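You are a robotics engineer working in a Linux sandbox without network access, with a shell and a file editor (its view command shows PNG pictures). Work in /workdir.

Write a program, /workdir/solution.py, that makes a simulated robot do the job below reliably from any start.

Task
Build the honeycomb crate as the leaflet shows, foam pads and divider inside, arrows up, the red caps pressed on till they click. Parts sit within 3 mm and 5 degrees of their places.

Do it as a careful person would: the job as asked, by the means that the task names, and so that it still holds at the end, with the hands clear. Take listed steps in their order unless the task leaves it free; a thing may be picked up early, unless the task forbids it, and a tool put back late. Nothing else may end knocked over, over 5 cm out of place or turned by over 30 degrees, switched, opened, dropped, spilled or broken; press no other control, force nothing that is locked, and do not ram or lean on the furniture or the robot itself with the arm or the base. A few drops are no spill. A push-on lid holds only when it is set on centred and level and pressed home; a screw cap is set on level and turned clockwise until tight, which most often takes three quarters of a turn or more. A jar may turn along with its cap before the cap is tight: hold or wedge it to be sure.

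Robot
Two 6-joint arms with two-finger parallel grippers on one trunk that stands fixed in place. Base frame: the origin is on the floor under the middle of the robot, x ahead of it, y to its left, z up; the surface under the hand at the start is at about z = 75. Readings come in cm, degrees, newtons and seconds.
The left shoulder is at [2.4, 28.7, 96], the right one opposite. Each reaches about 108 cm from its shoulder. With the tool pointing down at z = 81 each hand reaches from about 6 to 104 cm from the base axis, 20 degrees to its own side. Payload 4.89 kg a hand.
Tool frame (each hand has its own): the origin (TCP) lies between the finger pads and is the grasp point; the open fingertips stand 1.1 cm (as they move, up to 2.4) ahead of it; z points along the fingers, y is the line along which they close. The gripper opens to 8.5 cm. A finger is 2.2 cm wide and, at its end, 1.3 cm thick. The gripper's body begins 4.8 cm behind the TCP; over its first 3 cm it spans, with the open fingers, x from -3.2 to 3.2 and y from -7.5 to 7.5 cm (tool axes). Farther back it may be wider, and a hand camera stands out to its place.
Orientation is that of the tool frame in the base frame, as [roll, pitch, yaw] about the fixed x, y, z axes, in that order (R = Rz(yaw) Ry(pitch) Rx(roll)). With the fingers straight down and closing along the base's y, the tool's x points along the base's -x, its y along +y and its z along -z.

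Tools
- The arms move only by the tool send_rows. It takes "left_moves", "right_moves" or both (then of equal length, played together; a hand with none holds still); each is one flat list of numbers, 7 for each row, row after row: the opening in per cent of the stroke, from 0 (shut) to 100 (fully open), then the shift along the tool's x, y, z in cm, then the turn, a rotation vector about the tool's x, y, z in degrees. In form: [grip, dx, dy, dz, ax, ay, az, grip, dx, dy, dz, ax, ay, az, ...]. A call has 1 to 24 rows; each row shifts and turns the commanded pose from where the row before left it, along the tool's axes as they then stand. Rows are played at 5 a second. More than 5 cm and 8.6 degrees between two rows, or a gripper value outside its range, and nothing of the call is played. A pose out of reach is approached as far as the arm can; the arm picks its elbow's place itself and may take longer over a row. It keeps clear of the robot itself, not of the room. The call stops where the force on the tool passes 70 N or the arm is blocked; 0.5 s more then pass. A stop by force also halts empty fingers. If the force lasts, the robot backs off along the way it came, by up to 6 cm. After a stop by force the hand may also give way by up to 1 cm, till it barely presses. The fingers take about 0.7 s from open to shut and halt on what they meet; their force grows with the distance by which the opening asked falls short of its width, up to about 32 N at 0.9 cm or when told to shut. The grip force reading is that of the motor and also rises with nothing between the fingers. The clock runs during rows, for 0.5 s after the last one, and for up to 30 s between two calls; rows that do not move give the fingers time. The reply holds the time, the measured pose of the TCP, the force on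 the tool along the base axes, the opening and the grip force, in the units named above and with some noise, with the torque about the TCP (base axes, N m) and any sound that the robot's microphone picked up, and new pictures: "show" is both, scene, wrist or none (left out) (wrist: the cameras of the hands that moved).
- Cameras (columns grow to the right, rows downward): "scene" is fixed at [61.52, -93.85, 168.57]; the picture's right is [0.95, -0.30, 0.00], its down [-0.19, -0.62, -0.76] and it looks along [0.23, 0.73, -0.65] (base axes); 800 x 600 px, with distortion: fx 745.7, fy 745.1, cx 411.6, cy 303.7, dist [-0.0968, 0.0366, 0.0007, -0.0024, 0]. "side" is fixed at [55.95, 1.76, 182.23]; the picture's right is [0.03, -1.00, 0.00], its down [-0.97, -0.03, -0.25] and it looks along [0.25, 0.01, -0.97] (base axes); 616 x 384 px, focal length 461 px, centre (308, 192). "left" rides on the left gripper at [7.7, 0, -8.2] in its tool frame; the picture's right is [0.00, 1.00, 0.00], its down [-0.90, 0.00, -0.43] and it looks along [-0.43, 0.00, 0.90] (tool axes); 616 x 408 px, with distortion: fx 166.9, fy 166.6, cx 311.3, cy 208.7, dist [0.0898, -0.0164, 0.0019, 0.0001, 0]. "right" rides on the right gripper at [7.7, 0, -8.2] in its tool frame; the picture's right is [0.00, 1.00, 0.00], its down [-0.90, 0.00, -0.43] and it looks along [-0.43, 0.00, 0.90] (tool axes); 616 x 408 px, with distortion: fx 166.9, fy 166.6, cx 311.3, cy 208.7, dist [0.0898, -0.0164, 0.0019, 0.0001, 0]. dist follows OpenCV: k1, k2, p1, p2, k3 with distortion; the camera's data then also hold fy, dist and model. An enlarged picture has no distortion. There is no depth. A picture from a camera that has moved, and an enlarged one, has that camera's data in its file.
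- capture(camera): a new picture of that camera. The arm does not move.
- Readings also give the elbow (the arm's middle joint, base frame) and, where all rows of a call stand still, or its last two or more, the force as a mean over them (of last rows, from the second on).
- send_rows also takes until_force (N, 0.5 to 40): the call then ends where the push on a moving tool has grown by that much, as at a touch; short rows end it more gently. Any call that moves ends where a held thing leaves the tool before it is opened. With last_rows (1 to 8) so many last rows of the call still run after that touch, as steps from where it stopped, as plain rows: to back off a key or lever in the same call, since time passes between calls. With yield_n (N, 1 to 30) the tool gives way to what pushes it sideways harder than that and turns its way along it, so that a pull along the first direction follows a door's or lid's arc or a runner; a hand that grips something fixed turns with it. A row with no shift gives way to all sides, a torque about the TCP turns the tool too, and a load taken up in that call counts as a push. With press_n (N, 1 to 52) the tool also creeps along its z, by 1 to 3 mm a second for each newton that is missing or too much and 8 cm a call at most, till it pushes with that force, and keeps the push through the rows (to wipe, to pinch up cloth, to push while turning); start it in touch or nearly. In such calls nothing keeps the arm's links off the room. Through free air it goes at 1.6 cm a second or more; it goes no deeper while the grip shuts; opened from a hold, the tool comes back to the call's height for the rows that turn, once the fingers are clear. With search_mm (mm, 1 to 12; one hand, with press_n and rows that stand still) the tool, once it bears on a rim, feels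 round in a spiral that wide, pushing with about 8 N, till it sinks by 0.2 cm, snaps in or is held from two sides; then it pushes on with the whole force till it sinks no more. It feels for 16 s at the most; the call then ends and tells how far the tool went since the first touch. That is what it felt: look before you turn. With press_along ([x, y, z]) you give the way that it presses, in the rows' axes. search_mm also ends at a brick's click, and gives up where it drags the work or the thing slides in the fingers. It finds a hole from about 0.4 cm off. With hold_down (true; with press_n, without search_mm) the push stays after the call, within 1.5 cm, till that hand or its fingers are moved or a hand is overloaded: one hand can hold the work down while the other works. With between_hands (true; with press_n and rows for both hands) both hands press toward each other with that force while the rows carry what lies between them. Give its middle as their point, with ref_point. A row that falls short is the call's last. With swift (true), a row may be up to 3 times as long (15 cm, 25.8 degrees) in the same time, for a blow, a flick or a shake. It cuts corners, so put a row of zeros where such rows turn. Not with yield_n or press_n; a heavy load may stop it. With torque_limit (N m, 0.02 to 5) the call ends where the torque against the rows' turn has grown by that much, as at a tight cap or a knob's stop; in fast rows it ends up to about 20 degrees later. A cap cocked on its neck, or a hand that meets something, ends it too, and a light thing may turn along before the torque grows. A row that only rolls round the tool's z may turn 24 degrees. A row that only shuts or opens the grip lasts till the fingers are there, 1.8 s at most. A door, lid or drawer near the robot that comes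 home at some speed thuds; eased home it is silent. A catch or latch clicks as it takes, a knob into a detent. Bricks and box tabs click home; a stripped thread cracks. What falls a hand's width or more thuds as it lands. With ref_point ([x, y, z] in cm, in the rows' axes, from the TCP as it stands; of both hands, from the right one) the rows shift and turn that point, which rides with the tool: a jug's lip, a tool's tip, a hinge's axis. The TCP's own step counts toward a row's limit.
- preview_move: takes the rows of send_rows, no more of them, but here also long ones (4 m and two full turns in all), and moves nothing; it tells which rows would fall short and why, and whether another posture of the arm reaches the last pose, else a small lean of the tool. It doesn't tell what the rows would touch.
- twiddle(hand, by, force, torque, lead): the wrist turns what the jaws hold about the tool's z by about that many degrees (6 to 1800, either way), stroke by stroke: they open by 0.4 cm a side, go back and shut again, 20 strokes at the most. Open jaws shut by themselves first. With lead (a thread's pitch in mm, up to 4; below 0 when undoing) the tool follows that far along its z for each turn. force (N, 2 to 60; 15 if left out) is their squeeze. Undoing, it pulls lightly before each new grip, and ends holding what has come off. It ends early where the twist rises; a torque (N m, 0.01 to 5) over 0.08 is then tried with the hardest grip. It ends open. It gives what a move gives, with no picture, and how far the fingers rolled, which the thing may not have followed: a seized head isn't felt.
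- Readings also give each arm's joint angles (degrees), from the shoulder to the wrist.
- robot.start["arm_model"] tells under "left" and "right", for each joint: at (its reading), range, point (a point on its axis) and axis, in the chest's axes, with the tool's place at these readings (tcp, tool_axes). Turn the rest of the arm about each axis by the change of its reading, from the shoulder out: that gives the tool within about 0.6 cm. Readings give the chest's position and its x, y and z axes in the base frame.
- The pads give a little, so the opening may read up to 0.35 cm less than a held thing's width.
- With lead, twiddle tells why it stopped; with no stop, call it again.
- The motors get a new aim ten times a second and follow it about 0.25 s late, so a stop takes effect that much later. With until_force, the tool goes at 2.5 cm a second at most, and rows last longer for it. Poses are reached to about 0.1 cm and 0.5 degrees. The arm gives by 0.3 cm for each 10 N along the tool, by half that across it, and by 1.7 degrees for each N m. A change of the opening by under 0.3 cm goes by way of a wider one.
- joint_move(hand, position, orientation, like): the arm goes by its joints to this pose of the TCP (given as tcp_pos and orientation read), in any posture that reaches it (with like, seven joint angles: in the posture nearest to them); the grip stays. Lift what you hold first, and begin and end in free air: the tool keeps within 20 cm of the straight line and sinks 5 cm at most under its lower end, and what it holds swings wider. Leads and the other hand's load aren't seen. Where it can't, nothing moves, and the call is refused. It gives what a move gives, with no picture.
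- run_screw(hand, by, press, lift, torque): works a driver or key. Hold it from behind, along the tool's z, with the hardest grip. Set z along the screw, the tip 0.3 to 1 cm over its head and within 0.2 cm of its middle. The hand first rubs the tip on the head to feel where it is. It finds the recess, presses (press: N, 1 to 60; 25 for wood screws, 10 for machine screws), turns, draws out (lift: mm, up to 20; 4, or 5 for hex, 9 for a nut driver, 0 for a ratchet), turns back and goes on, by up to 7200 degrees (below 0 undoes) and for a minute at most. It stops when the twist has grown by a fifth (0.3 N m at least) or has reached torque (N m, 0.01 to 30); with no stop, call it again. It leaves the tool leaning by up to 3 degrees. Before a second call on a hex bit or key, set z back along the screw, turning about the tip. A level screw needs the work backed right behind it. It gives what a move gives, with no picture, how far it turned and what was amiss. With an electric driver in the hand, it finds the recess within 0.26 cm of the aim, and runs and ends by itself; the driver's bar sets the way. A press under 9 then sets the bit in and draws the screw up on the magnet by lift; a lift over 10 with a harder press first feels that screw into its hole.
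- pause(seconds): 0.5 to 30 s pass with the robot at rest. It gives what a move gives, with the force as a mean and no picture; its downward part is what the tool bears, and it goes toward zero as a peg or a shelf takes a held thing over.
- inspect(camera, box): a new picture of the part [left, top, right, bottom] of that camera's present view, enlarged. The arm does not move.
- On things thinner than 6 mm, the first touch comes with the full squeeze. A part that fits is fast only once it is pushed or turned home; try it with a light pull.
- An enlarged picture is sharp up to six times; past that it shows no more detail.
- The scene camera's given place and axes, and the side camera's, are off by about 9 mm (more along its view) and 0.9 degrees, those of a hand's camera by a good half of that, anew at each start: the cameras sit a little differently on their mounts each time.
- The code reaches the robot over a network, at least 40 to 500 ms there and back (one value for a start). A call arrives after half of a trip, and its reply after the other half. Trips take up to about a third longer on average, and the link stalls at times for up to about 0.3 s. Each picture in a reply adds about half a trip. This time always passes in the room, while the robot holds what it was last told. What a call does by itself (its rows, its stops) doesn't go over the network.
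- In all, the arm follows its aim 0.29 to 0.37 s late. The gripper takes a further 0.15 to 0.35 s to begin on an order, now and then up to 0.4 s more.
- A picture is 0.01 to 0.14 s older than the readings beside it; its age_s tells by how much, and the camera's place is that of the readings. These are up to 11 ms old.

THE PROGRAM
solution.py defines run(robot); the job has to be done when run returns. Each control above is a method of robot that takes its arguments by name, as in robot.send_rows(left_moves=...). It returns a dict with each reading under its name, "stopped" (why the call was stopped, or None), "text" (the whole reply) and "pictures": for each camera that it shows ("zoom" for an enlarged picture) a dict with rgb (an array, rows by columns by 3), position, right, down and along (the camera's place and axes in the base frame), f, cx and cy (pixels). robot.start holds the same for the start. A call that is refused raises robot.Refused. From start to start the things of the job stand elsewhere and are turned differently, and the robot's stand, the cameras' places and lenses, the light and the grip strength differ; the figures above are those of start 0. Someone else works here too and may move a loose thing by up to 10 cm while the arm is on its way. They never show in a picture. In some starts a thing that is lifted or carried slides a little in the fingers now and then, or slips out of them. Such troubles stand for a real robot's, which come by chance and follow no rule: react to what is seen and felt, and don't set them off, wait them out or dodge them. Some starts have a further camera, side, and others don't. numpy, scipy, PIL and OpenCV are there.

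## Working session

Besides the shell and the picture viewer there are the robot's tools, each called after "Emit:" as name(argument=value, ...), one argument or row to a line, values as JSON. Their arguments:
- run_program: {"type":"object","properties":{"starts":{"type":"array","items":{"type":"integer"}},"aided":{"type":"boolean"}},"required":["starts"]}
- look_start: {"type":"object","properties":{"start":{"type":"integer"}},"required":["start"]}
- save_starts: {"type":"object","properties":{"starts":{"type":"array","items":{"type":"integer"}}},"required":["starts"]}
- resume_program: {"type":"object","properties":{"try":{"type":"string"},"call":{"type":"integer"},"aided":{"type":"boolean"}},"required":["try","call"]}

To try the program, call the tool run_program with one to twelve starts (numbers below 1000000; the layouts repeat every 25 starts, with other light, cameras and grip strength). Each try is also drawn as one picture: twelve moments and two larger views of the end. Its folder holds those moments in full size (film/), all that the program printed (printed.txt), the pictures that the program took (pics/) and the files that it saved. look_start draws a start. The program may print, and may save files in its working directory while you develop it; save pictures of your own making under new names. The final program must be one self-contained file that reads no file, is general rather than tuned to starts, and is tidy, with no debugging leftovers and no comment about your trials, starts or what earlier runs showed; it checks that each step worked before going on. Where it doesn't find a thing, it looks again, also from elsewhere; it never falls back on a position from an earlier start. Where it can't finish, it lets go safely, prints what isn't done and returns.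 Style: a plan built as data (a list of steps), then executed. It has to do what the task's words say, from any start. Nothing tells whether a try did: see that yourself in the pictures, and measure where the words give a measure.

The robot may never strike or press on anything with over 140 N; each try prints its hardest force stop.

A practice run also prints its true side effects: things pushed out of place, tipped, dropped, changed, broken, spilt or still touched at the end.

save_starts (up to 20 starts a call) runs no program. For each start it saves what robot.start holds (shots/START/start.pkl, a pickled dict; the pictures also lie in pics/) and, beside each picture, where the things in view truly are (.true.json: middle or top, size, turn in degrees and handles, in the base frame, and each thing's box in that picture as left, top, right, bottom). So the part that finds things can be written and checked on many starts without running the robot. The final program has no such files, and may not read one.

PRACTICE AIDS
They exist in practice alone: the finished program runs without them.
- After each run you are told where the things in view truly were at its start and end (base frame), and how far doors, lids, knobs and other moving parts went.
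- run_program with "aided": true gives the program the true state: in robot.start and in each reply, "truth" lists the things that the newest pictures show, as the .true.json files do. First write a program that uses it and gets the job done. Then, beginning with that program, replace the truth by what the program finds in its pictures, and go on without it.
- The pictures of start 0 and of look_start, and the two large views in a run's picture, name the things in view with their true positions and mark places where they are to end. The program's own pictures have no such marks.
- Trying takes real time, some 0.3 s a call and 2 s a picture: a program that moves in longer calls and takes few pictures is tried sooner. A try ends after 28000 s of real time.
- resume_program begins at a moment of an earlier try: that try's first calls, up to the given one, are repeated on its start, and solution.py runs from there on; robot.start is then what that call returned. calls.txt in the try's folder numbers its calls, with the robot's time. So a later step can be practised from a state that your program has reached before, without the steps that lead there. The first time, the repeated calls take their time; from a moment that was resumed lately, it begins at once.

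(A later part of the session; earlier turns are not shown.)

Emit:
run_program(
  starts=[200003,310004,420005,530006,640007,750008,860009,970010,180011,290012,400013,510014],
)

```text
start 200003: the program ran to its end; ended at 1100 s after 559 calls; force stops 0; side effects: none; picture: runs/049_start200003/film.png
truly, at the start (base frame, cm): corner post middle [90.5, -16.0, 82.1], turned -90.0 degrees; corner post middle [90.5, -20.0, 82.1], turned 0.0 degrees; corner post middle [89.5, -25.0, 82.1], turned 90.0 degrees; corner post middle [89.5, -31.0, 82.1], turned 180.0 degrees; short wall middle [66.4, -24.5, 80.8], turned -90.0 degrees; short wall middle [69.7, -24.5, 80.8], turned -90.0 degrees; white divider middle [73.0, -24.5, 80.0], turned -90.0 degrees; long wall middle [76.3, -24.5, 80.8], turned -90.0 degrees; long wall middle [79.6, -24.5, 80.8], turned -90.0 degrees; foam pad middle [87.2, 35.3, 76.0], turned -78.0 degrees; foam pad middle [97.1, 36.6, 76.0], turned -93.0 degrees; crate lid middle [72.3, 37.4, 77.2], turned -90.0 degrees; corner cap middle [90.4, 15.6, 75.9], turned -29.0 degrees; corner cap middle [95.2, 7.3, 75.9], turned 7.0 degrees; corner cap middle [90.1, 8.5, 75.9], turned -20.0 degrees; corner cap middle [92.3, -1.1, 75.9], turned 2.0 degrees
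truly, at the end (base frame, cm): corner post middle [81.7, 14.1, 86.6], turned -180.0 degrees; corner post middle [68.4, -5.8, 86.6], turned 0.0 degrees; corner post middle [81.7, -5.9, 86.6], turned 90.0 degrees; corner post middle [68.4, 14.1, 86.6], turned -90.0 degrees; short wall middle [75.1, -6.4, 85.3], turned 180.0 degrees; short wall middle [75.1, 14.6, 85.3], turned 180.0 degrees; white divider middle [75.1, 4.2, 84.5], turned -90.0 degrees; long wall middle [67.9, 4.1, 85.3], turned -90.0 degrees; long wall middle [82.2, 4.1, 85.3], turned -90.0 degrees; foam pad middle [78.8, 4.2, 81.3], turned -90.0 degrees; foam pad middle [71.5, 4.2, 81.3], turned -90.0 degrees; crate lid middle [75.1, 4.1, 92.5], turned -89.0 degrees; corner cap middle [67.9, 14.6, 92.7], turned -25.0 degrees; corner cap middle [82.3, 14.6, 92.7], turned -9.0 degrees; corner cap middle [82.3, -6.4, 92.7], turned -42.0 degrees; corner cap middle [67.9, -6.4, 92.7], turned 12.0 degrees
The crate is built.

start 310004: the program ran to its end; ended at 1097 s after 530 calls; force stops 0; side effects: none; picture: runs/049_start310004/film.png
truly, at the start (base frame, cm): corner post middle [90.5, -16.0, 82.1], turned -90.0 degrees; corner post middle [90.5, -20.0, 82.1], turned 0.0 degrees; corner post middle [89.5, -25.0, 82.1], turned 90.0 degrees; corner post middle [89.5, -31.0, 82.1], turned 180.0 degrees; short wall middle [66.4, -24.5, 80.8], turned -90.0 degrees; short wall middle [69.7, -24.5, 80.8], turned -90.0 degrees; white divider middle [73.0, -24.5, 80.0], turned -90.0 degrees; long wall middle [76.3, -24.5, 80.8], turned -90.0 degrees; long wall middle [79.6, -24.5, 80.8], turned -90.0 degrees; foam pad middle [89.7, 31.7, 76.0], turned -89.0 degrees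; foam pad middle [97.5, 35.0, 76.0], turned -85.0 degrees; crate lid middle [75.1, 38.0, 77.2], turned -93.0 degrees; corner cap middle [96.1, 3.9, 75.9], turned 6.0 degrees; corner cap middle [91.1, 14.7, 75.9], turned -3.0 degrees; corner cap middle [90.2, 8.5, 75.9], turned -9.0 degrees; corner cap middle [89.6, -8.5, 75.9], turned -4.0 degrees
truly, at the end (base frame, cm): corner post middle [81.9, 13.9, 86.6], turned 179.0 degrees; corner post middle [68.6, -6.0, 86.6], turned 0.0 degrees; corner post middle [82.0, -6.0, 86.6], turned 90.0 degrees; corner post middle [68.6, 13.9, 86.6], turned -90.0 degrees; short wall middle [75.3, -6.5, 85.3], turned 0.0 degrees; short wall middle [75.2, 14.5, 85.3], turned 0.0 degrees; white divider middle [75.3, 3.8, 84.5], turned -90.0 degrees; long wall middle [68.1, 4.0, 85.3], turned -90.0 degrees; long wall middle [82.5, 3.9, 85.3], turned -90.0 degrees; foam pad middle [79.0, 3.9, 81.3], turned -90.0 degrees; foam pad middle [71.6, 4.0, 81.3], turned -90.0 degrees; crate lid middle [75.3, 3.9, 92.5], turned -90.0 degrees; corner cap middle [82.5, 14.5, 92.7], turned -8.0 degrees; corner cap middle [68.1, 14.5, 92.7], turned -10.0 degrees; corner cap middle [68.1, -6.5, 92.7], turned 14.0 degrees; corner cap middle [82.5, -6.5, 92.7], turned -7.0 degrees
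The crate is built.

start 420005: the program ran to its end; ended at 1325 s after 640 calls; force stops 0; side effects: none; picture: runs/049_start420005/film.png
truly, at the start (base frame, cm): corner post middle [90.5, -16.0, 82.1], turned -90.0 degrees; corner post middle [90.5, -20.0, 82.1], turned 0.0 degrees; corner post middle [89.5, -25.0, 82.1], turned 90.0 degrees; corner post middle [89.5, -31.0, 82.1], turned 180.0 degrees; short wall middle [66.4, -24.5, 80.8], turned -90.0 degrees; short wall middle [69.7, -24.5, 80.8], turned -90.0 degrees; white divider middle [73.0, -24.5, 80.0], turned -90.0 degrees; long wall middle [76.3, -24.5, 80.8], turned -90.0 degrees; long wall middle [79.6, -24.5, 80.8], turned -90.0 degrees; foam pad middle [88.9, 31.3, 76.0], turned -94.0 degrees; foam pad middle [100.7, 31.1, 76.0], turned -71.0 degrees; crate lid middle [73.5, 36.2, 77.2], turned -83.0 degrees; corner cap middle [92.2, 18.6, 75.9], turned 16.0 degrees; corner cap middle [93.2, 10.5, 75.9], turned 16.0 degrees; corner cap middle [89.7, 1.3, 75.9], turned 1.0 degrees; corner cap middle [92.7, -4.1, 75.9], turned 29.0 degrees
truly, at the end (base frame, cm): corner post middle [81.9, -6.0, 86.6], turned 90.0 degrees; corner post middle [68.6, -6.0, 86.6], turned 0.0 degrees; corner post middle [81.9, 13.9, 86.6], turned -180.0 degrees; corner post middle [68.6, 13.9, 86.6], turned -90.0 degrees; short wall middle [75.2, -6.6, 85.3], turned -180.0 degrees; short wall middle [75.2, 14.5, 85.3], turned 0.0 degrees; white divider middle [75.2, 4.1, 84.5], turned -90.0 degrees; long wall middle [68.1, 3.9, 85.3], turned -90.0 degrees; long wall middle [82.4, 4.0, 85.3], turned -90.0 degrees; foam pad middle [78.9, 4.0, 81.3], turned -90.0 degrees; foam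 pad middle [71.6, 4.0, 81.3], turned -90.0 degrees; crate lid middle [75.2, 3.9, 92.5], turned -90.0 degrees; corner cap middle [68.1, 14.5, 92.7], turned 33.0 degrees; corner cap middle [82.4, 14.4, 92.7], turned -1.0 degrees; corner cap middle [68.0, -6.6, 92.7], turned 85.0 degrees; corner cap middle [82.4, -6.5, 92.7], turned -171.0 degrees
the cap slipped out of the fingers; trying again
the cap slipped out of the fingers; trying again
The crate is built.

start 530006: the program ran to its end; ended at 1213 s after 562 calls; force stops 0; side effects: none; picture: runs/049_start530006/film.png
truly, at the start (base frame, cm): corner post middle [90.5, -16.0, 82.1], turned -90.0 degrees; corner post middle [90.5, -20.0, 82.1], turned 0.0 degrees; corner post middle [89.5, -25.0, 82.1], turned 90.0 degrees; corner post middle [89.5, -31.0, 82.1], turned 180.0 degrees; short wall middle [66.4, -24.5, 80.8], turned -90.0 degrees; short wall middle [69.7, -24.5, 80.8], turned -90.0 degrees; white divider middle [73.0, -24.5, 80.0], turned -90.0 degrees; long wall middle [76.3, -24.5, 80.8], turned -90.0 degrees; long wall middle [79.6, -24.5, 80.8], turned -90.0 degrees; foam pad middle [90.6, 33.1, 76.0], turned -90.0 degrees; foam pad middle [97.0, 31.0, 76.0], turned -90.0 degrees; crate lid middle [74.3, 33.0, 77.2], turned -86.0 degrees; corner cap middle [90.1, 17.0, 75.9], turned -24.0 degrees; corner cap middle [94.0, 11.4, 75.9], turned 7.0 degrees; corner cap middle [92.6, 5.8, 75.9], turned 11.0 degrees; corner cap middle [93.5, -1.3, 75.9], turned -28.0 degrees
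truly, at the end (base frame, cm): corner post middle [81.8, 14.1, 86.6], turned 179.0 degrees; corner post middle [68.4, -5.9, 86.6], turned 0.0 degrees; corner post middle [81.8, -5.8, 86.6], turned 90.0 degrees; corner post middle [68.4, 14.1, 86.6], turned -90.0 degrees; short wall middle [75.0, -6.4, 85.3], turned -180.0 degrees; short wall middle [75.1, 14.6, 85.3], turned 0.0 degrees; white divider middle [75.1, 4.1, 84.5], turned -90.0 degrees; long wall middle [67.9, 4.1, 85.3], turned -90.0 degrees; long wall middle [82.3, 4.1, 85.3], turned -90.0 degrees; foam pad middle [78.8, 4.0, 81.3], turned 90.0 degrees; foam pad middle [71.5, 4.0, 81.3], turned -90.0 degrees; crate lid middle [75.1, 4.0, 92.5], turned -90.0 degrees; corner cap middle [67.9, 14.6, 92.7], turned -39.0 degrees; corner cap middle [82.3, 14.6, 92.7], turned 46.0 degrees; corner cap middle [82.3, -6.4, 92.7], turned 30.0 degrees; corner cap middle [67.9, -6.4, 92.7], turned -30.0 degrees
the cap slipped out of the fingers; trying again
The crate is built.

start 640007: the program ran to its end; ended at 1308 s after 597 calls; force stops 0; side effects: none; picture: runs/049_start640007/film.png
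truly, at the start (base frame, cm): corner post middle [90.5, -16.0, 82.1], turned -90.0 degrees; corner post middle [90.5, -20.0, 82.1], turned 0.0 degrees; corner post middle [89.5, -25.0, 82.1], turned 90.0 degrees; corner post middle [89.5, -31.0, 82.1], turned 180.0 degrees; short wall middle [66.4, -24.5, 80.8], turned -90.0 degrees; short wall middle [69.7, -24.5, 80.8], turned -90.0 degrees; white divider middle [73.0, -24.5, 80.0], turned -90.0 degrees; long wall middle [76.3, -24.5, 80.8], turned -90.0 degrees; long wall middle [79.6, -24.5, 80.8], turned -90.0 degrees; foam pad middle [90.1, 32.3, 76.0], turned -93.0 degrees; foam pad middle [97.0, 31.0, 76.0], turned -90.0 degrees; crate lid middle [72.6, 36.0, 77.2], turned -83.0 degrees; corner cap middle [89.5, 17.5, 75.9], turned -2.0 degrees; corner cap middle [94.8, 8.5, 75.9], turned -32.0 degrees; corner cap middle [95.7, 2.6, 75.9], turned 2.0 degrees; corner cap middle [94.4, -4.5, 75.9], turned 21.0 degrees
truly, at the end (base frame, cm): corner post middle [81.7, -6.1, 86.6], turned 91.0 degrees; corner post middle [68.4, -6.1, 86.6], turned 0.0 degrees; corner post middle [81.7, 13.8, 86.6], turned 179.0 degrees; corner post middle [68.5, 13.9, 86.6], turned -90.0 degrees; short wall middle [75.1, -6.7, 85.3], turned 180.0 degrees; short wall middle [75.1, 14.4, 85.3], turned 180.0 degrees; white divider middle [75.1, 3.9, 84.5], turned -90.0 degrees; long wall middle [67.9, 3.9, 85.3], turned -90.0 degrees; long wall middle [82.3, 3.9, 85.3], turned -90.0 degrees; foam pad middle [78.8, 3.9, 81.3], turned -90.0 degrees; foam pad middle [71.4, 3.9, 81.3], turned -90.0 degrees; crate lid middle [75.1, 3.9, 92.5], turned -90.0 degrees; corner cap middle [67.9, 14.4, 92.7], turned -12.0 degrees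; corner cap middle [82.3, 14.4, 92.7], turned -47.0 degrees; corner cap middle [82.3, -6.6, 92.7], turned -17.0 degrees; corner cap middle [67.9, -6.6, 92.7], turned 23.0 degrees
the lid is not where it was; trying again
The crate is built.

start 750008: the program ran to its end; ended at 1144 s after 558 calls; force stops 0; side effects: none; picture: runs/049_start750008/film.png
truly, at the start (base frame, cm): corner post middle [90.5, -16.0, 82.1], turned -90.0 degrees; corner post middle [90.5, -20.0, 82.1], turned 0.0 degrees; corner post middle [89.5, -25.0, 82.1], turned 90.0 degrees; corner post middle [89.5, -31.0, 82.1], turned 180.0 degrees; short wall middle [66.4, -24.5, 80.8], turned -90.0 degrees; short wall middle [69.7, -24.5, 80.8], turned -90.0 degrees; white divider middle [73.0, -24.5, 80.0], turned -90.0 degrees; long wall middle [76.3, -24.5, 80.8], turned -90.0 degrees; long wall middle [79.6, -24.5, 80.8], turned -90.0 degrees; foam pad middle [88.8, 30.4, 76.0], turned -92.0 degrees; foam pad middle [99.1, 31.7, 76.0], turned -74.0 degrees; crate lid middle [72.7, 36.7, 77.2], turned -83.0 degrees; corner cap middle [89.7, 12.7, 75.9], turned 6.0 degrees; corner cap middle [94.6, 10.5, 75.9], turned -14.0 degrees; corner cap middle [92.4, 1.3, 75.9], turned -16.0 degrees; corner cap middle [89.6, -5.9, 75.9], turned 0.0 degrees
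truly, at the end (base frame, cm): corner post middle [81.8, 14.0, 86.6], turned 179.0 degrees; corner post middle [68.5, -6.0, 86.6], turned -1.0 degrees; corner post middle [81.9, -6.0, 86.6], turned 92.0 degrees; corner post middle [68.5, 13.9, 86.6], turned -90.0 degrees; short wall middle [75.2, -6.6, 85.3], turned -180.0 degrees; short wall middle [75.1, 14.5, 85.3], turned -180.0 degrees; white divider middle [75.1, 4.0, 84.5], turned -90.0 degrees; long wall middle [68.0, 4.0, 85.3], turned -90.0 degrees; long wall middle [82.3, 4.0, 85.3], turned -90.0 degrees; foam pad middle [78.9, 3.9, 81.3], turned -90.0 degrees; foam pad middle [71.6, 4.0, 81.3], turned -90.0 degrees; crate lid middle [75.2, 4.0, 92.5], turned -90.0 degrees; corner cap middle [67.9, 14.5, 92.7], turned 1.0 degrees; corner cap middle [82.4, 14.5, 92.7], turned -29.0 degrees; corner cap middle [68.0, -6.6, 92.7], turned 11.0 degrees; corner cap middle [82.4, -6.5, 92.7], turned -5.0 degrees
the cap slipped out of the fingers; trying again
The crate is built.

start 860009: the program ran to its end; ended at 1137 s after 590 calls; force stops 0; side effects: none; picture: runs/049_start860009/film.png
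truly, at the start (base frame, cm): corner post middle [90.5, -16.0, 82.1], turned -90.0 degrees; corner post middle [90.5, -20.0, 82.1], turned 0.0 degrees; corner post middle [89.5, -25.0, 82.1], turned 90.0 degrees; corner post middle [89.5, -31.0, 82.1], turned 180.0 degrees; short wall middle [66.4, -24.5, 80.8], turned -90.0 degrees; short wall middle [69.7, -24.5, 80.8], turned -90.0 degrees; white divider middle [73.0, -24.5, 80.0], turned -90.0 degrees; long wall middle [76.3, -24.5, 80.8], turned -90.0 degrees; long wall middle [79.6, -24.5, 80.8], turned -90.0 degrees; foam pad middle [87.8, 31.2, 76.0], turned -98.0 degrees; foam pad middle [96.5, 29.1, 76.0], turned -96.0 degrees; crate lid middle [73.0, 36.2, 77.2], turned -92.0 degrees; corner cap middle [92.8, 12.0, 75.9], turned 15.0 degrees; corner cap middle [90.0, 6.0, 75.9], turned -1.0 degrees; corner cap middle [95.5, 0.8, 75.9], turned 18.0 degrees; corner cap middle [96.6, -4.6, 75.9], turned 11.0 degrees
truly, at the end (base frame, cm): corner post middle [81.9, -5.9, 86.6], turned 90.0 degrees; corner post middle [68.6, -5.9, 86.6], turned 0.0 degrees; corner post middle [81.8, 13.9, 86.6], turned -180.0 degrees; corner post middle [68.5, 14.0, 86.6], turned -90.0 degrees; short wall middle [75.2, -6.4, 85.3], turned -180.0 degrees; short wall middle [75.1, 14.5, 85.3], turned 0.0 degrees; white divider middle [75.2, 4.1, 84.5], turned -90.0 degrees; long wall middle [68.0, 4.1, 85.3], turned -90.0 degrees; long wall middle [82.3, 4.0, 85.3], turned -90.0 degrees; foam pad middle [78.9, 4.1, 81.3], turned -89.0 degrees; foam pad middle [71.6, 4.0, 81.3], turned -90.0 degrees; crate lid middle [75.3, 4.0, 92.5], turned -90.0 degrees; corner cap middle [82.4, -6.4, 92.7], turned -4.0 degrees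; corner cap middle [67.9, 14.5, 92.7], turned -13.0 degrees; corner cap middle [68.0, -6.5, 92.7], turned 73.0 degrees; corner cap middle [82.3, 14.5, 92.7], turned 8.0 degrees
the cap is not where it was; trying again
The crate is built.

start 970010: the program ran to its end; ended at 1245 s after 579 calls; force stops 0; side effects: none; picture: runs/049_start970010/film.png
truly, at the start (base frame, cm): corner post middle [90.5, -16.0, 82.1], turned -90.0 degrees; corner post middle [90.5, -20.0, 82.1], turned 0.0 degrees; corner post middle [89.5, -25.0, 82.1], turned 90.0 degrees; corner post middle [89.5, -31.0, 82.1], turned 180.0 degrees; short wall middle [66.4, -24.5, 80.8], turned -90.0 degrees; short wall middle [69.7, -24.5, 80.8], turned -90.0 degrees; white divider middle [73.0, -24.5, 80.0], turned -90.0 degrees; long wall middle [76.3, -24.5, 80.8], turned -90.0 degrees; long wall middle [79.6, -24.5, 80.8], turned -90.0 degrees; foam pad middle [88.7, 28.0, 76.0], turned -87.0 degrees; foam pad middle [97.0, 36.5, 76.0], turned -100.0 degrees; crate lid middle [73.5, 38.2, 77.2], turned -88.0 degrees; corner cap middle [92.2, 13.0, 75.9], turned -3.0 degrees; corner cap middle [95.6, 7.7, 75.9], turned -4.0 degrees; corner cap middle [91.6, 0.3, 75.9], turned -12.0 degrees; corner cap middle [97.9, -1.9, 75.9], turned -5.0 degrees
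truly, at the end (base frame, cm): corner post middle [81.7, 13.9, 86.6], turned 179.0 degrees; corner post middle [68.4, -6.1, 86.6], turned 0.0 degrees; corner post middle [81.8, -6.0, 86.6], turned 90.0 degrees; corner post middle [68.5, 13.8, 86.6], turned -89.0 degrees; short wall middle [75.1, -6.6, 85.3], turned 0.0 degrees; short wall middle [75.1, 14.5, 85.3], turned 0.0 degrees; white divider middle [75.1, 4.0, 84.5], turned -90.0 degrees; long wall middle [67.9, 3.9, 85.3], turned -90.0 degrees; long wall middle [82.3, 4.0, 85.3], turned -90.0 degrees; foam pad middle [78.8, 3.8, 81.3], turned -90.0 degrees; foam pad middle [71.5, 3.8, 81.3], turned -90.0 degrees; crate lid middle [75.2, 4.0, 92.5], turned -90.0 degrees; corner cap middle [67.9, 14.4, 92.7], turned -11.0 degrees; corner cap middle [82.3, 14.4, 92.7], turned -20.0 degrees; corner cap middle [67.9, -6.6, 92.7], turned 51.0 degrees; corner cap middle [82.4, -6.5, 92.7], turned -3.0 degrees
the cap is not where it was; trying again
The crate is built.

start 180011: the program ran to its end; ended at 1106 s after 541 calls; force stops 0; side effects: none; picture: runs/049_start180011/film.png
truly, at the start (base frame, cm): corner post middle [90.5, -16.0, 82.1], turned -90.0 degrees; corner post middle [90.5, -20.0, 82.1], turned 0.0 degrees; corner post middle [89.5, -25.0, 82.1], turned 90.0 degrees; corner post middle [89.5, -31.0, 82.1], turned 180.0 degrees; short wall middle [66.4, -24.5, 80.8], turned -90.0 degrees; short wall middle [69.7, -24.5, 80.8], turned -90.0 degrees; white divider middle [73.0, -24.5, 80.0], turned -90.0 degrees; long wall middle [76.3, -24.5, 80.8], turned -90.0 degrees; long wall middle [79.6, -24.5, 80.8], turned -90.0 degrees; foam pad middle [90.3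, 28.9, 76.0], turned -89.0 degrees; foam pad middle [98.8, 26.1, 76.0], turned -96.0 degrees; crate lid middle [75.4, 36.1, 77.2], turned -90.0 degrees; corner cap middle [96.5, 2.1, 75.9], turned 8.0 degrees; corner cap middle [92.1, 11.6, 75.9], turned 14.0 degrees; corner cap middle [90.5, 2.5, 75.9], turned 20.0 degrees; corner cap middle [89.4, -5.9, 75.9], turned -6.0 degrees
truly, at the end (base frame, cm): corner post middle [81.8, 14.1, 86.6], turned 179.0 degrees; corner post middle [68.5, -5.8, 86.6], turned 0.0 degrees; corner post middle [81.8, -5.8, 86.6], turned 90.0 degrees; corner post middle [68.5, 14.0, 86.6], turned -90.0 degrees; short wall middle [75.1, -6.4, 85.3], turned 0.0 degrees; short wall middle [75.1, 14.6, 85.3], turned 0.0 degrees; white divider middle [75.2, 4.1, 84.5], turned -90.0 degrees; long wall middle [68.0, 4.1, 85.3], turned -90.0 degrees; long wall middle [82.3, 4.1, 85.3], turned -90.0 degrees; foam pad middle [78.8, 4.1, 81.3], turned -90.0 degrees; foam pad middle [71.4, 4.0, 81.3], turned -90.0 degrees; crate lid middle [75.2, 4.1, 92.5], turned -90.0 degrees; corner cap middle [67.9, -6.4, 92.7], turned 33.0 degrees; corner cap middle [67.9, 14.6, 92.7], turned 7.0 degrees; corner cap middle [82.4, 14.6, 92.7], turned 9.0 degrees; corner cap middle [82.3, -6.4, 92.7], turned -15.0 degrees
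The crate is built.

start 290012: the program ran to its end; ended at 1185 s after 590 calls; force stops 0; side effects: none; picture: runs/049_start290012/film.png
truly, at the start (base frame, cm): corner post middle [90.5, -16.0, 82.1], turned -90.0 degrees; corner post middle [90.5, -20.0, 82.1], turned 0.0 degrees; corner post middle [89.5, -25.0, 82.1], turned 90.0 degrees; corner post middle [89.5, -31.0, 82.1], turned 180.0 degrees; short wall middle [66.4, -24.5, 80.8], turned -90.0 degrees; short wall middle [69.7, -24.5, 80.8], turned -90.0 degrees; white divider middle [73.0, -24.5, 80.0], turned -90.0 degrees; long wall middle [76.3, -24.5, 80.8], turned -90.0 degrees; long wall middle [79.6, -24.5, 80.8], turned -90.0 degrees; foam pad middle [89.9, 28.5, 76.0], turned -89.0 degrees; foam pad middle [102.8, 30.4, 76.0], turned -62.0 degrees; crate lid middle [73.5, 37.3, 77.2], turned -80.0 degrees; corner cap middle [91.4, 17.0, 75.9], turned 10.0 degrees; corner cap middle [89.8, 5.7, 75.9], turned -7.0 degrees; corner cap middle [89.9, 0.3, 75.9], turned -5.0 degrees; corner cap middle [90.7, -8.6, 75.9], turned -3.0 degrees
truly, at the end (base frame, cm): corner post middle [81.8, 14.1, 86.6], turned 178.0 degrees; corner post middle [68.4, -5.9, 86.6], turned 0.0 degrees; corner post middle [81.8, -5.9, 86.6], turned 90.0 degrees; corner post middle [68.5, 14.1, 86.6], turned -89.0 degrees; short wall middle [75.1, -6.4, 85.3], turned 0.0 degrees; short wall middle [75.1, 14.7, 85.3], turned 0.0 degrees; white divider middle [75.1, 4.1, 84.5], turned -90.0 degrees; long wall middle [67.9, 4.1, 85.3], turned -90.0 degrees; long wall middle [82.3, 4.1, 85.3], turned -90.0 degrees; foam pad middle [78.7, 4.0, 81.3], turned -90.0 degrees; foam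 pad middle [71.3, 4.2, 81.3], turned -90.0 degrees; crate lid middle [75.2, 4.0, 92.5], turned -90.0 degrees; corner cap middle [67.9, 14.6, 92.7], turned 1.0 degrees; corner cap middle [67.9, -6.4, 92.7], turned 47.0 degrees; corner cap middle [82.3, 14.6, 92.7], turned -15.0 degrees; corner cap middle [82.3, -6.4, 92.7], turned 44.0 degrees
the cap is not where it was; trying again
The crate is built.

start 400013: the program ran to its end; ended at 1186 s after 603 calls; force stops 0; side effects: none; picture: runs/049_start400013/film.png
truly, at the start (base frame, cm): corner post middle [90.5, -16.0, 82.1], turned -90.0 degrees; corner post middle [90.5, -20.0, 82.1], turned 0.0 degrees; corner post middle [89.5, -25.0, 82.1], turned 90.0 degrees; corner post middle [89.5, -31.0, 82.1], turned 180.0 degrees; short wall middle [66.4, -24.5, 80.8], turned -90.0 degrees; short wall middle [69.7, -24.5, 80.8], turned -90.0 degrees; white divider middle [73.0, -24.5, 80.0], turned -90.0 degrees; long wall middle [76.3, -24.5, 80.8], turned -90.0 degrees; long wall middle [79.6, -24.5, 80.8], turned -90.0 degrees; foam pad middle [89.2, 31.7, 76.0], turned -94.0 degrees; foam pad middle [96.4, 31.5, 76.0], turned -92.0 degrees; crate lid middle [74.9, 36.1, 77.2], turned -92.0 degrees; corner cap middle [96.8, 2.5, 75.9], turned 3.0 degrees; corner cap middle [91.4, 12.6, 75.9], turned -21.0 degrees; corner cap middle [89.9, 7.2, 75.9], turned -17.0 degrees; corner cap middle [93.9, -6.7, 75.9], turned -2.0 degrees
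truly, at the end (base frame, cm): corner post middle [81.8, -5.8, 86.6], turned 90.0 degrees; corner post middle [68.5, -5.9, 86.6], turned 0.0 degrees; corner post middle [81.8, 14.1, 86.6], turned 180.0 degrees; corner post middle [68.5, 14.1, 86.6], turned -90.0 degrees; short wall middle [75.2, -6.4, 85.3], turned -180.0 degrees; short wall middle [75.1, 14.6, 85.3], turned 0.0 degrees; white divider middle [75.1, 4.2, 84.5], turned -90.0 degrees; long wall middle [68.0, 4.1, 85.3], turned -90.0 degrees; long wall middle [82.3, 4.1, 85.3], turned -90.0 degrees; foam pad middle [78.8, 4.2, 81.3], turned -90.0 degrees; foam pad middle [71.5, 4.2, 81.3], turned -90.0 degrees; crate lid middle [75.2, 4.2, 92.5], turned -90.0 degrees; corner cap middle [68.0, -6.4, 92.7], turned 28.0 degrees; corner cap middle [68.0, 14.6, 92.7], turned -29.0 degrees; corner cap middle [82.3, 14.6, 92.7], turned -25.0 degrees; corner cap middle [82.4, -6.4, 92.7], turned -73.0 degrees
the cap is not where it was; trying again
the cap slipped out of the fingers; trying again
The crate is built.

start 510014: the program ran to its end; ended at 1109 s after 547 calls; force stops 0; side effects: none; picture: runs/049_start510014/film.png
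truly, at the start (base frame, cm): corner post middle [90.5, -16.0, 82.1], turned -90.0 degrees; corner post middle [90.5, -20.0, 82.1], turned 0.0 degrees; corner post middle [89.5, -25.0, 82.1], turned 90.0 degrees; corner post middle [89.5, -31.0, 82.1], turned 180.0 degrees; short wall middle [66.4, -24.5, 80.8], turned -90.0 degrees; short wall middle [69.7, -24.5, 80.8], turned -90.0 degrees; white divider middle [73.0, -24.5, 80.0], turned -90.0 degrees; long wall middle [76.3, -24.5, 80.8], turned -90.0 degrees; long wall middle [79.6, -24.5, 80.8], turned -90.0 degrees; foam pad middle [89.2, 31.0, 76.0], turned -89.0 degrees; foam pad middle [97.5, 28.5, 76.0], turned -88.0 degrees; crate lid middle [73.6, 38.1, 77.2], turned -101.0 degrees; corner cap middle [90.5, 14.8, 75.9], turned 1.0 degrees; corner cap middle [92.7, 9.8, 75.9], turned -15.0 degrees; corner cap middle [90.1, 2.6, 75.9], turned -2.0 degrees; corner cap middle [96.1, 0.4, 75.9], turned -23.0 degrees
truly, at the end (base frame, cm): corner post middle [81.7, 14.1, 86.6], turned 180.0 degrees; corner post middle [68.4, -5.9, 86.6], turned 0.0 degrees; corner post middle [81.7, -5.8, 86.6], turned 90.0 degrees; corner post middle [68.5, 14.1, 86.6], turned -90.0 degrees; short wall middle [75.1, -6.4, 85.3], turned 0.0 degrees; short wall middle [75.1, 14.6, 85.3], turned 0.0 degrees; white divider middle [75.1, 4.2, 84.5], turned -90.0 degrees; long wall middle [67.9, 4.1, 85.3], turned -90.0 degrees; long wall middle [82.2, 4.1, 85.3], turned -90.0 degrees; foam pad middle [78.8, 4.1, 81.3], turned -90.0 degrees; foam pad middle [71.5, 4.1, 81.3], turned -90.0 degrees; crate lid middle [75.1, 4.1, 92.5], turned -90.0 degrees; corner cap middle [67.9, 14.6, 92.7], turned -19.0 degrees;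 corner cap middle [82.3, 14.6, 92.7], turned -28.0 degrees; corner cap middle [67.9, -6.4, 92.7], turned -13.0 degrees; corner cap middle [82.3, -6.4, 92.7], turned -66.0 degrees
the cap is not where it was; trying again
The crate is built.
```

```bash
cd /workdir; grep -h -o "heard[^]']*" runs/04[14]_*/log.txt | sort | uniq -c; for d in runs/04[14]_*; do echo -n "${d##*start}:$(grep -E '^[0-9]+ t=' $d/log.txt | grep -ciE 'snap|click') "; done; echo; grep -E "snap|click" runs/044_start130/log.txt | cut -c1-260; sed -n 30,75p src/d_hands.py
```

```text
     94 heard: snap
     38 heard: thud
      2 heard: thud, thud
100:4 101:4 102:4 103:4 92:4 93:4 94:4 95:4 96:0 97:4 98:4 99:4 128:4 129:4 130:4 131:4 132:4 133:4 134:4 135:4 136:4 137:4 138:4 139:4 
677 t=1488.8 left rows=2 18 p=[67.97, 14.46, 94.39] o=[179.8, -0.1, 89.8] w=2.73 F=[-0.6  1.   9.5]  ['heard: snap']
698 t=1528.3 left rows=2 18 p=[82.39, 14.37, 94.47] o=[179.7, 0.0, -179.9] w=2.78 F=[-0.7  1.6  7.9]  ['heard: snap']
723 t=1575.3 left rows=2 18 p=[68.0, -6.57, 94.48] o=[-179.8, 0.2, 179.8] w=2.76 F=[-0.3 -0.1  9.3]  ['heard: snap']
744 t=1618.0 left rows=2 18 p=[82.05, -6.45, 94.52] o=[180.0, 10.2, 150.1] w=2.71 F=[ 1.4 -0.6  7.6]  ['heard: snap']
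    thing: Thing
    hold: np.ndarray
    width: float            # between the fingers
    release: float          # their opening as they let go


class Link:
    """The line to the robot: keeps the last readings and what was heard."""

    def __init__(self, robot):
        self.robot, self.readings, self.clicks = robot, robot.start, 0

    def play(self, side, rows, **guards):
        moves = {f'{side}_moves': [float(value) for row in rows for value in row]}
        self.readings = self.robot.send_rows(**moves, **guards)
        sounds = [line for line in self.readings['text'].splitlines() if line.startswith('heard')]
        self.clicks += any(word in line for line in sounds for word in ('snap', 'click'))
        return self.readings['stopped']


class Hand:
    """One arm: what it can reach, the room that it takes, and its moves."""

    def __init__(self, link, side):
        self.link, self.side, self.sign = link, side, 1 if side == 'left' else -1
        self.camera, self.lens, self.load = Camera(), link.readings['pictures'][side], None
        self.camera.adapt(self.lens['rgb'])
        self.aim, self.grip = self.pose, min(self.opening, WIDE)
        model = link.readings['arm_model'][side]
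        points, axes = np.array(model['point']), unit(np.array(model['axis']))
        self.shoulder = points[0] + link.readings['chest position']
        self.upper_arm = np.linalg.norm(np.cross(points[3] - points[1], axes[1]))
        self.forearm = np.linalg.norm(np.cross(points[4] - points[3], axes[1]))
        self.offset = (points[5] - points[0]) @ axes[1]
        self.wrist = abs((points[6] - points[5]) @ axes[5])
        self.length = abs((model['tcp'] - points[5]) @ axes[6])

    @property
    def pose(self):
        pose = shift(*self.link.readings[f'{self.side}_tcp_pos'])
        angles = self.link.readings[f'{self.side}_orientation']
        pose[:3, :3] = Rotation.from_euler('xyz', angles, degrees=True).as_matrix()
        return pose

    @property
    def opening(self):
```

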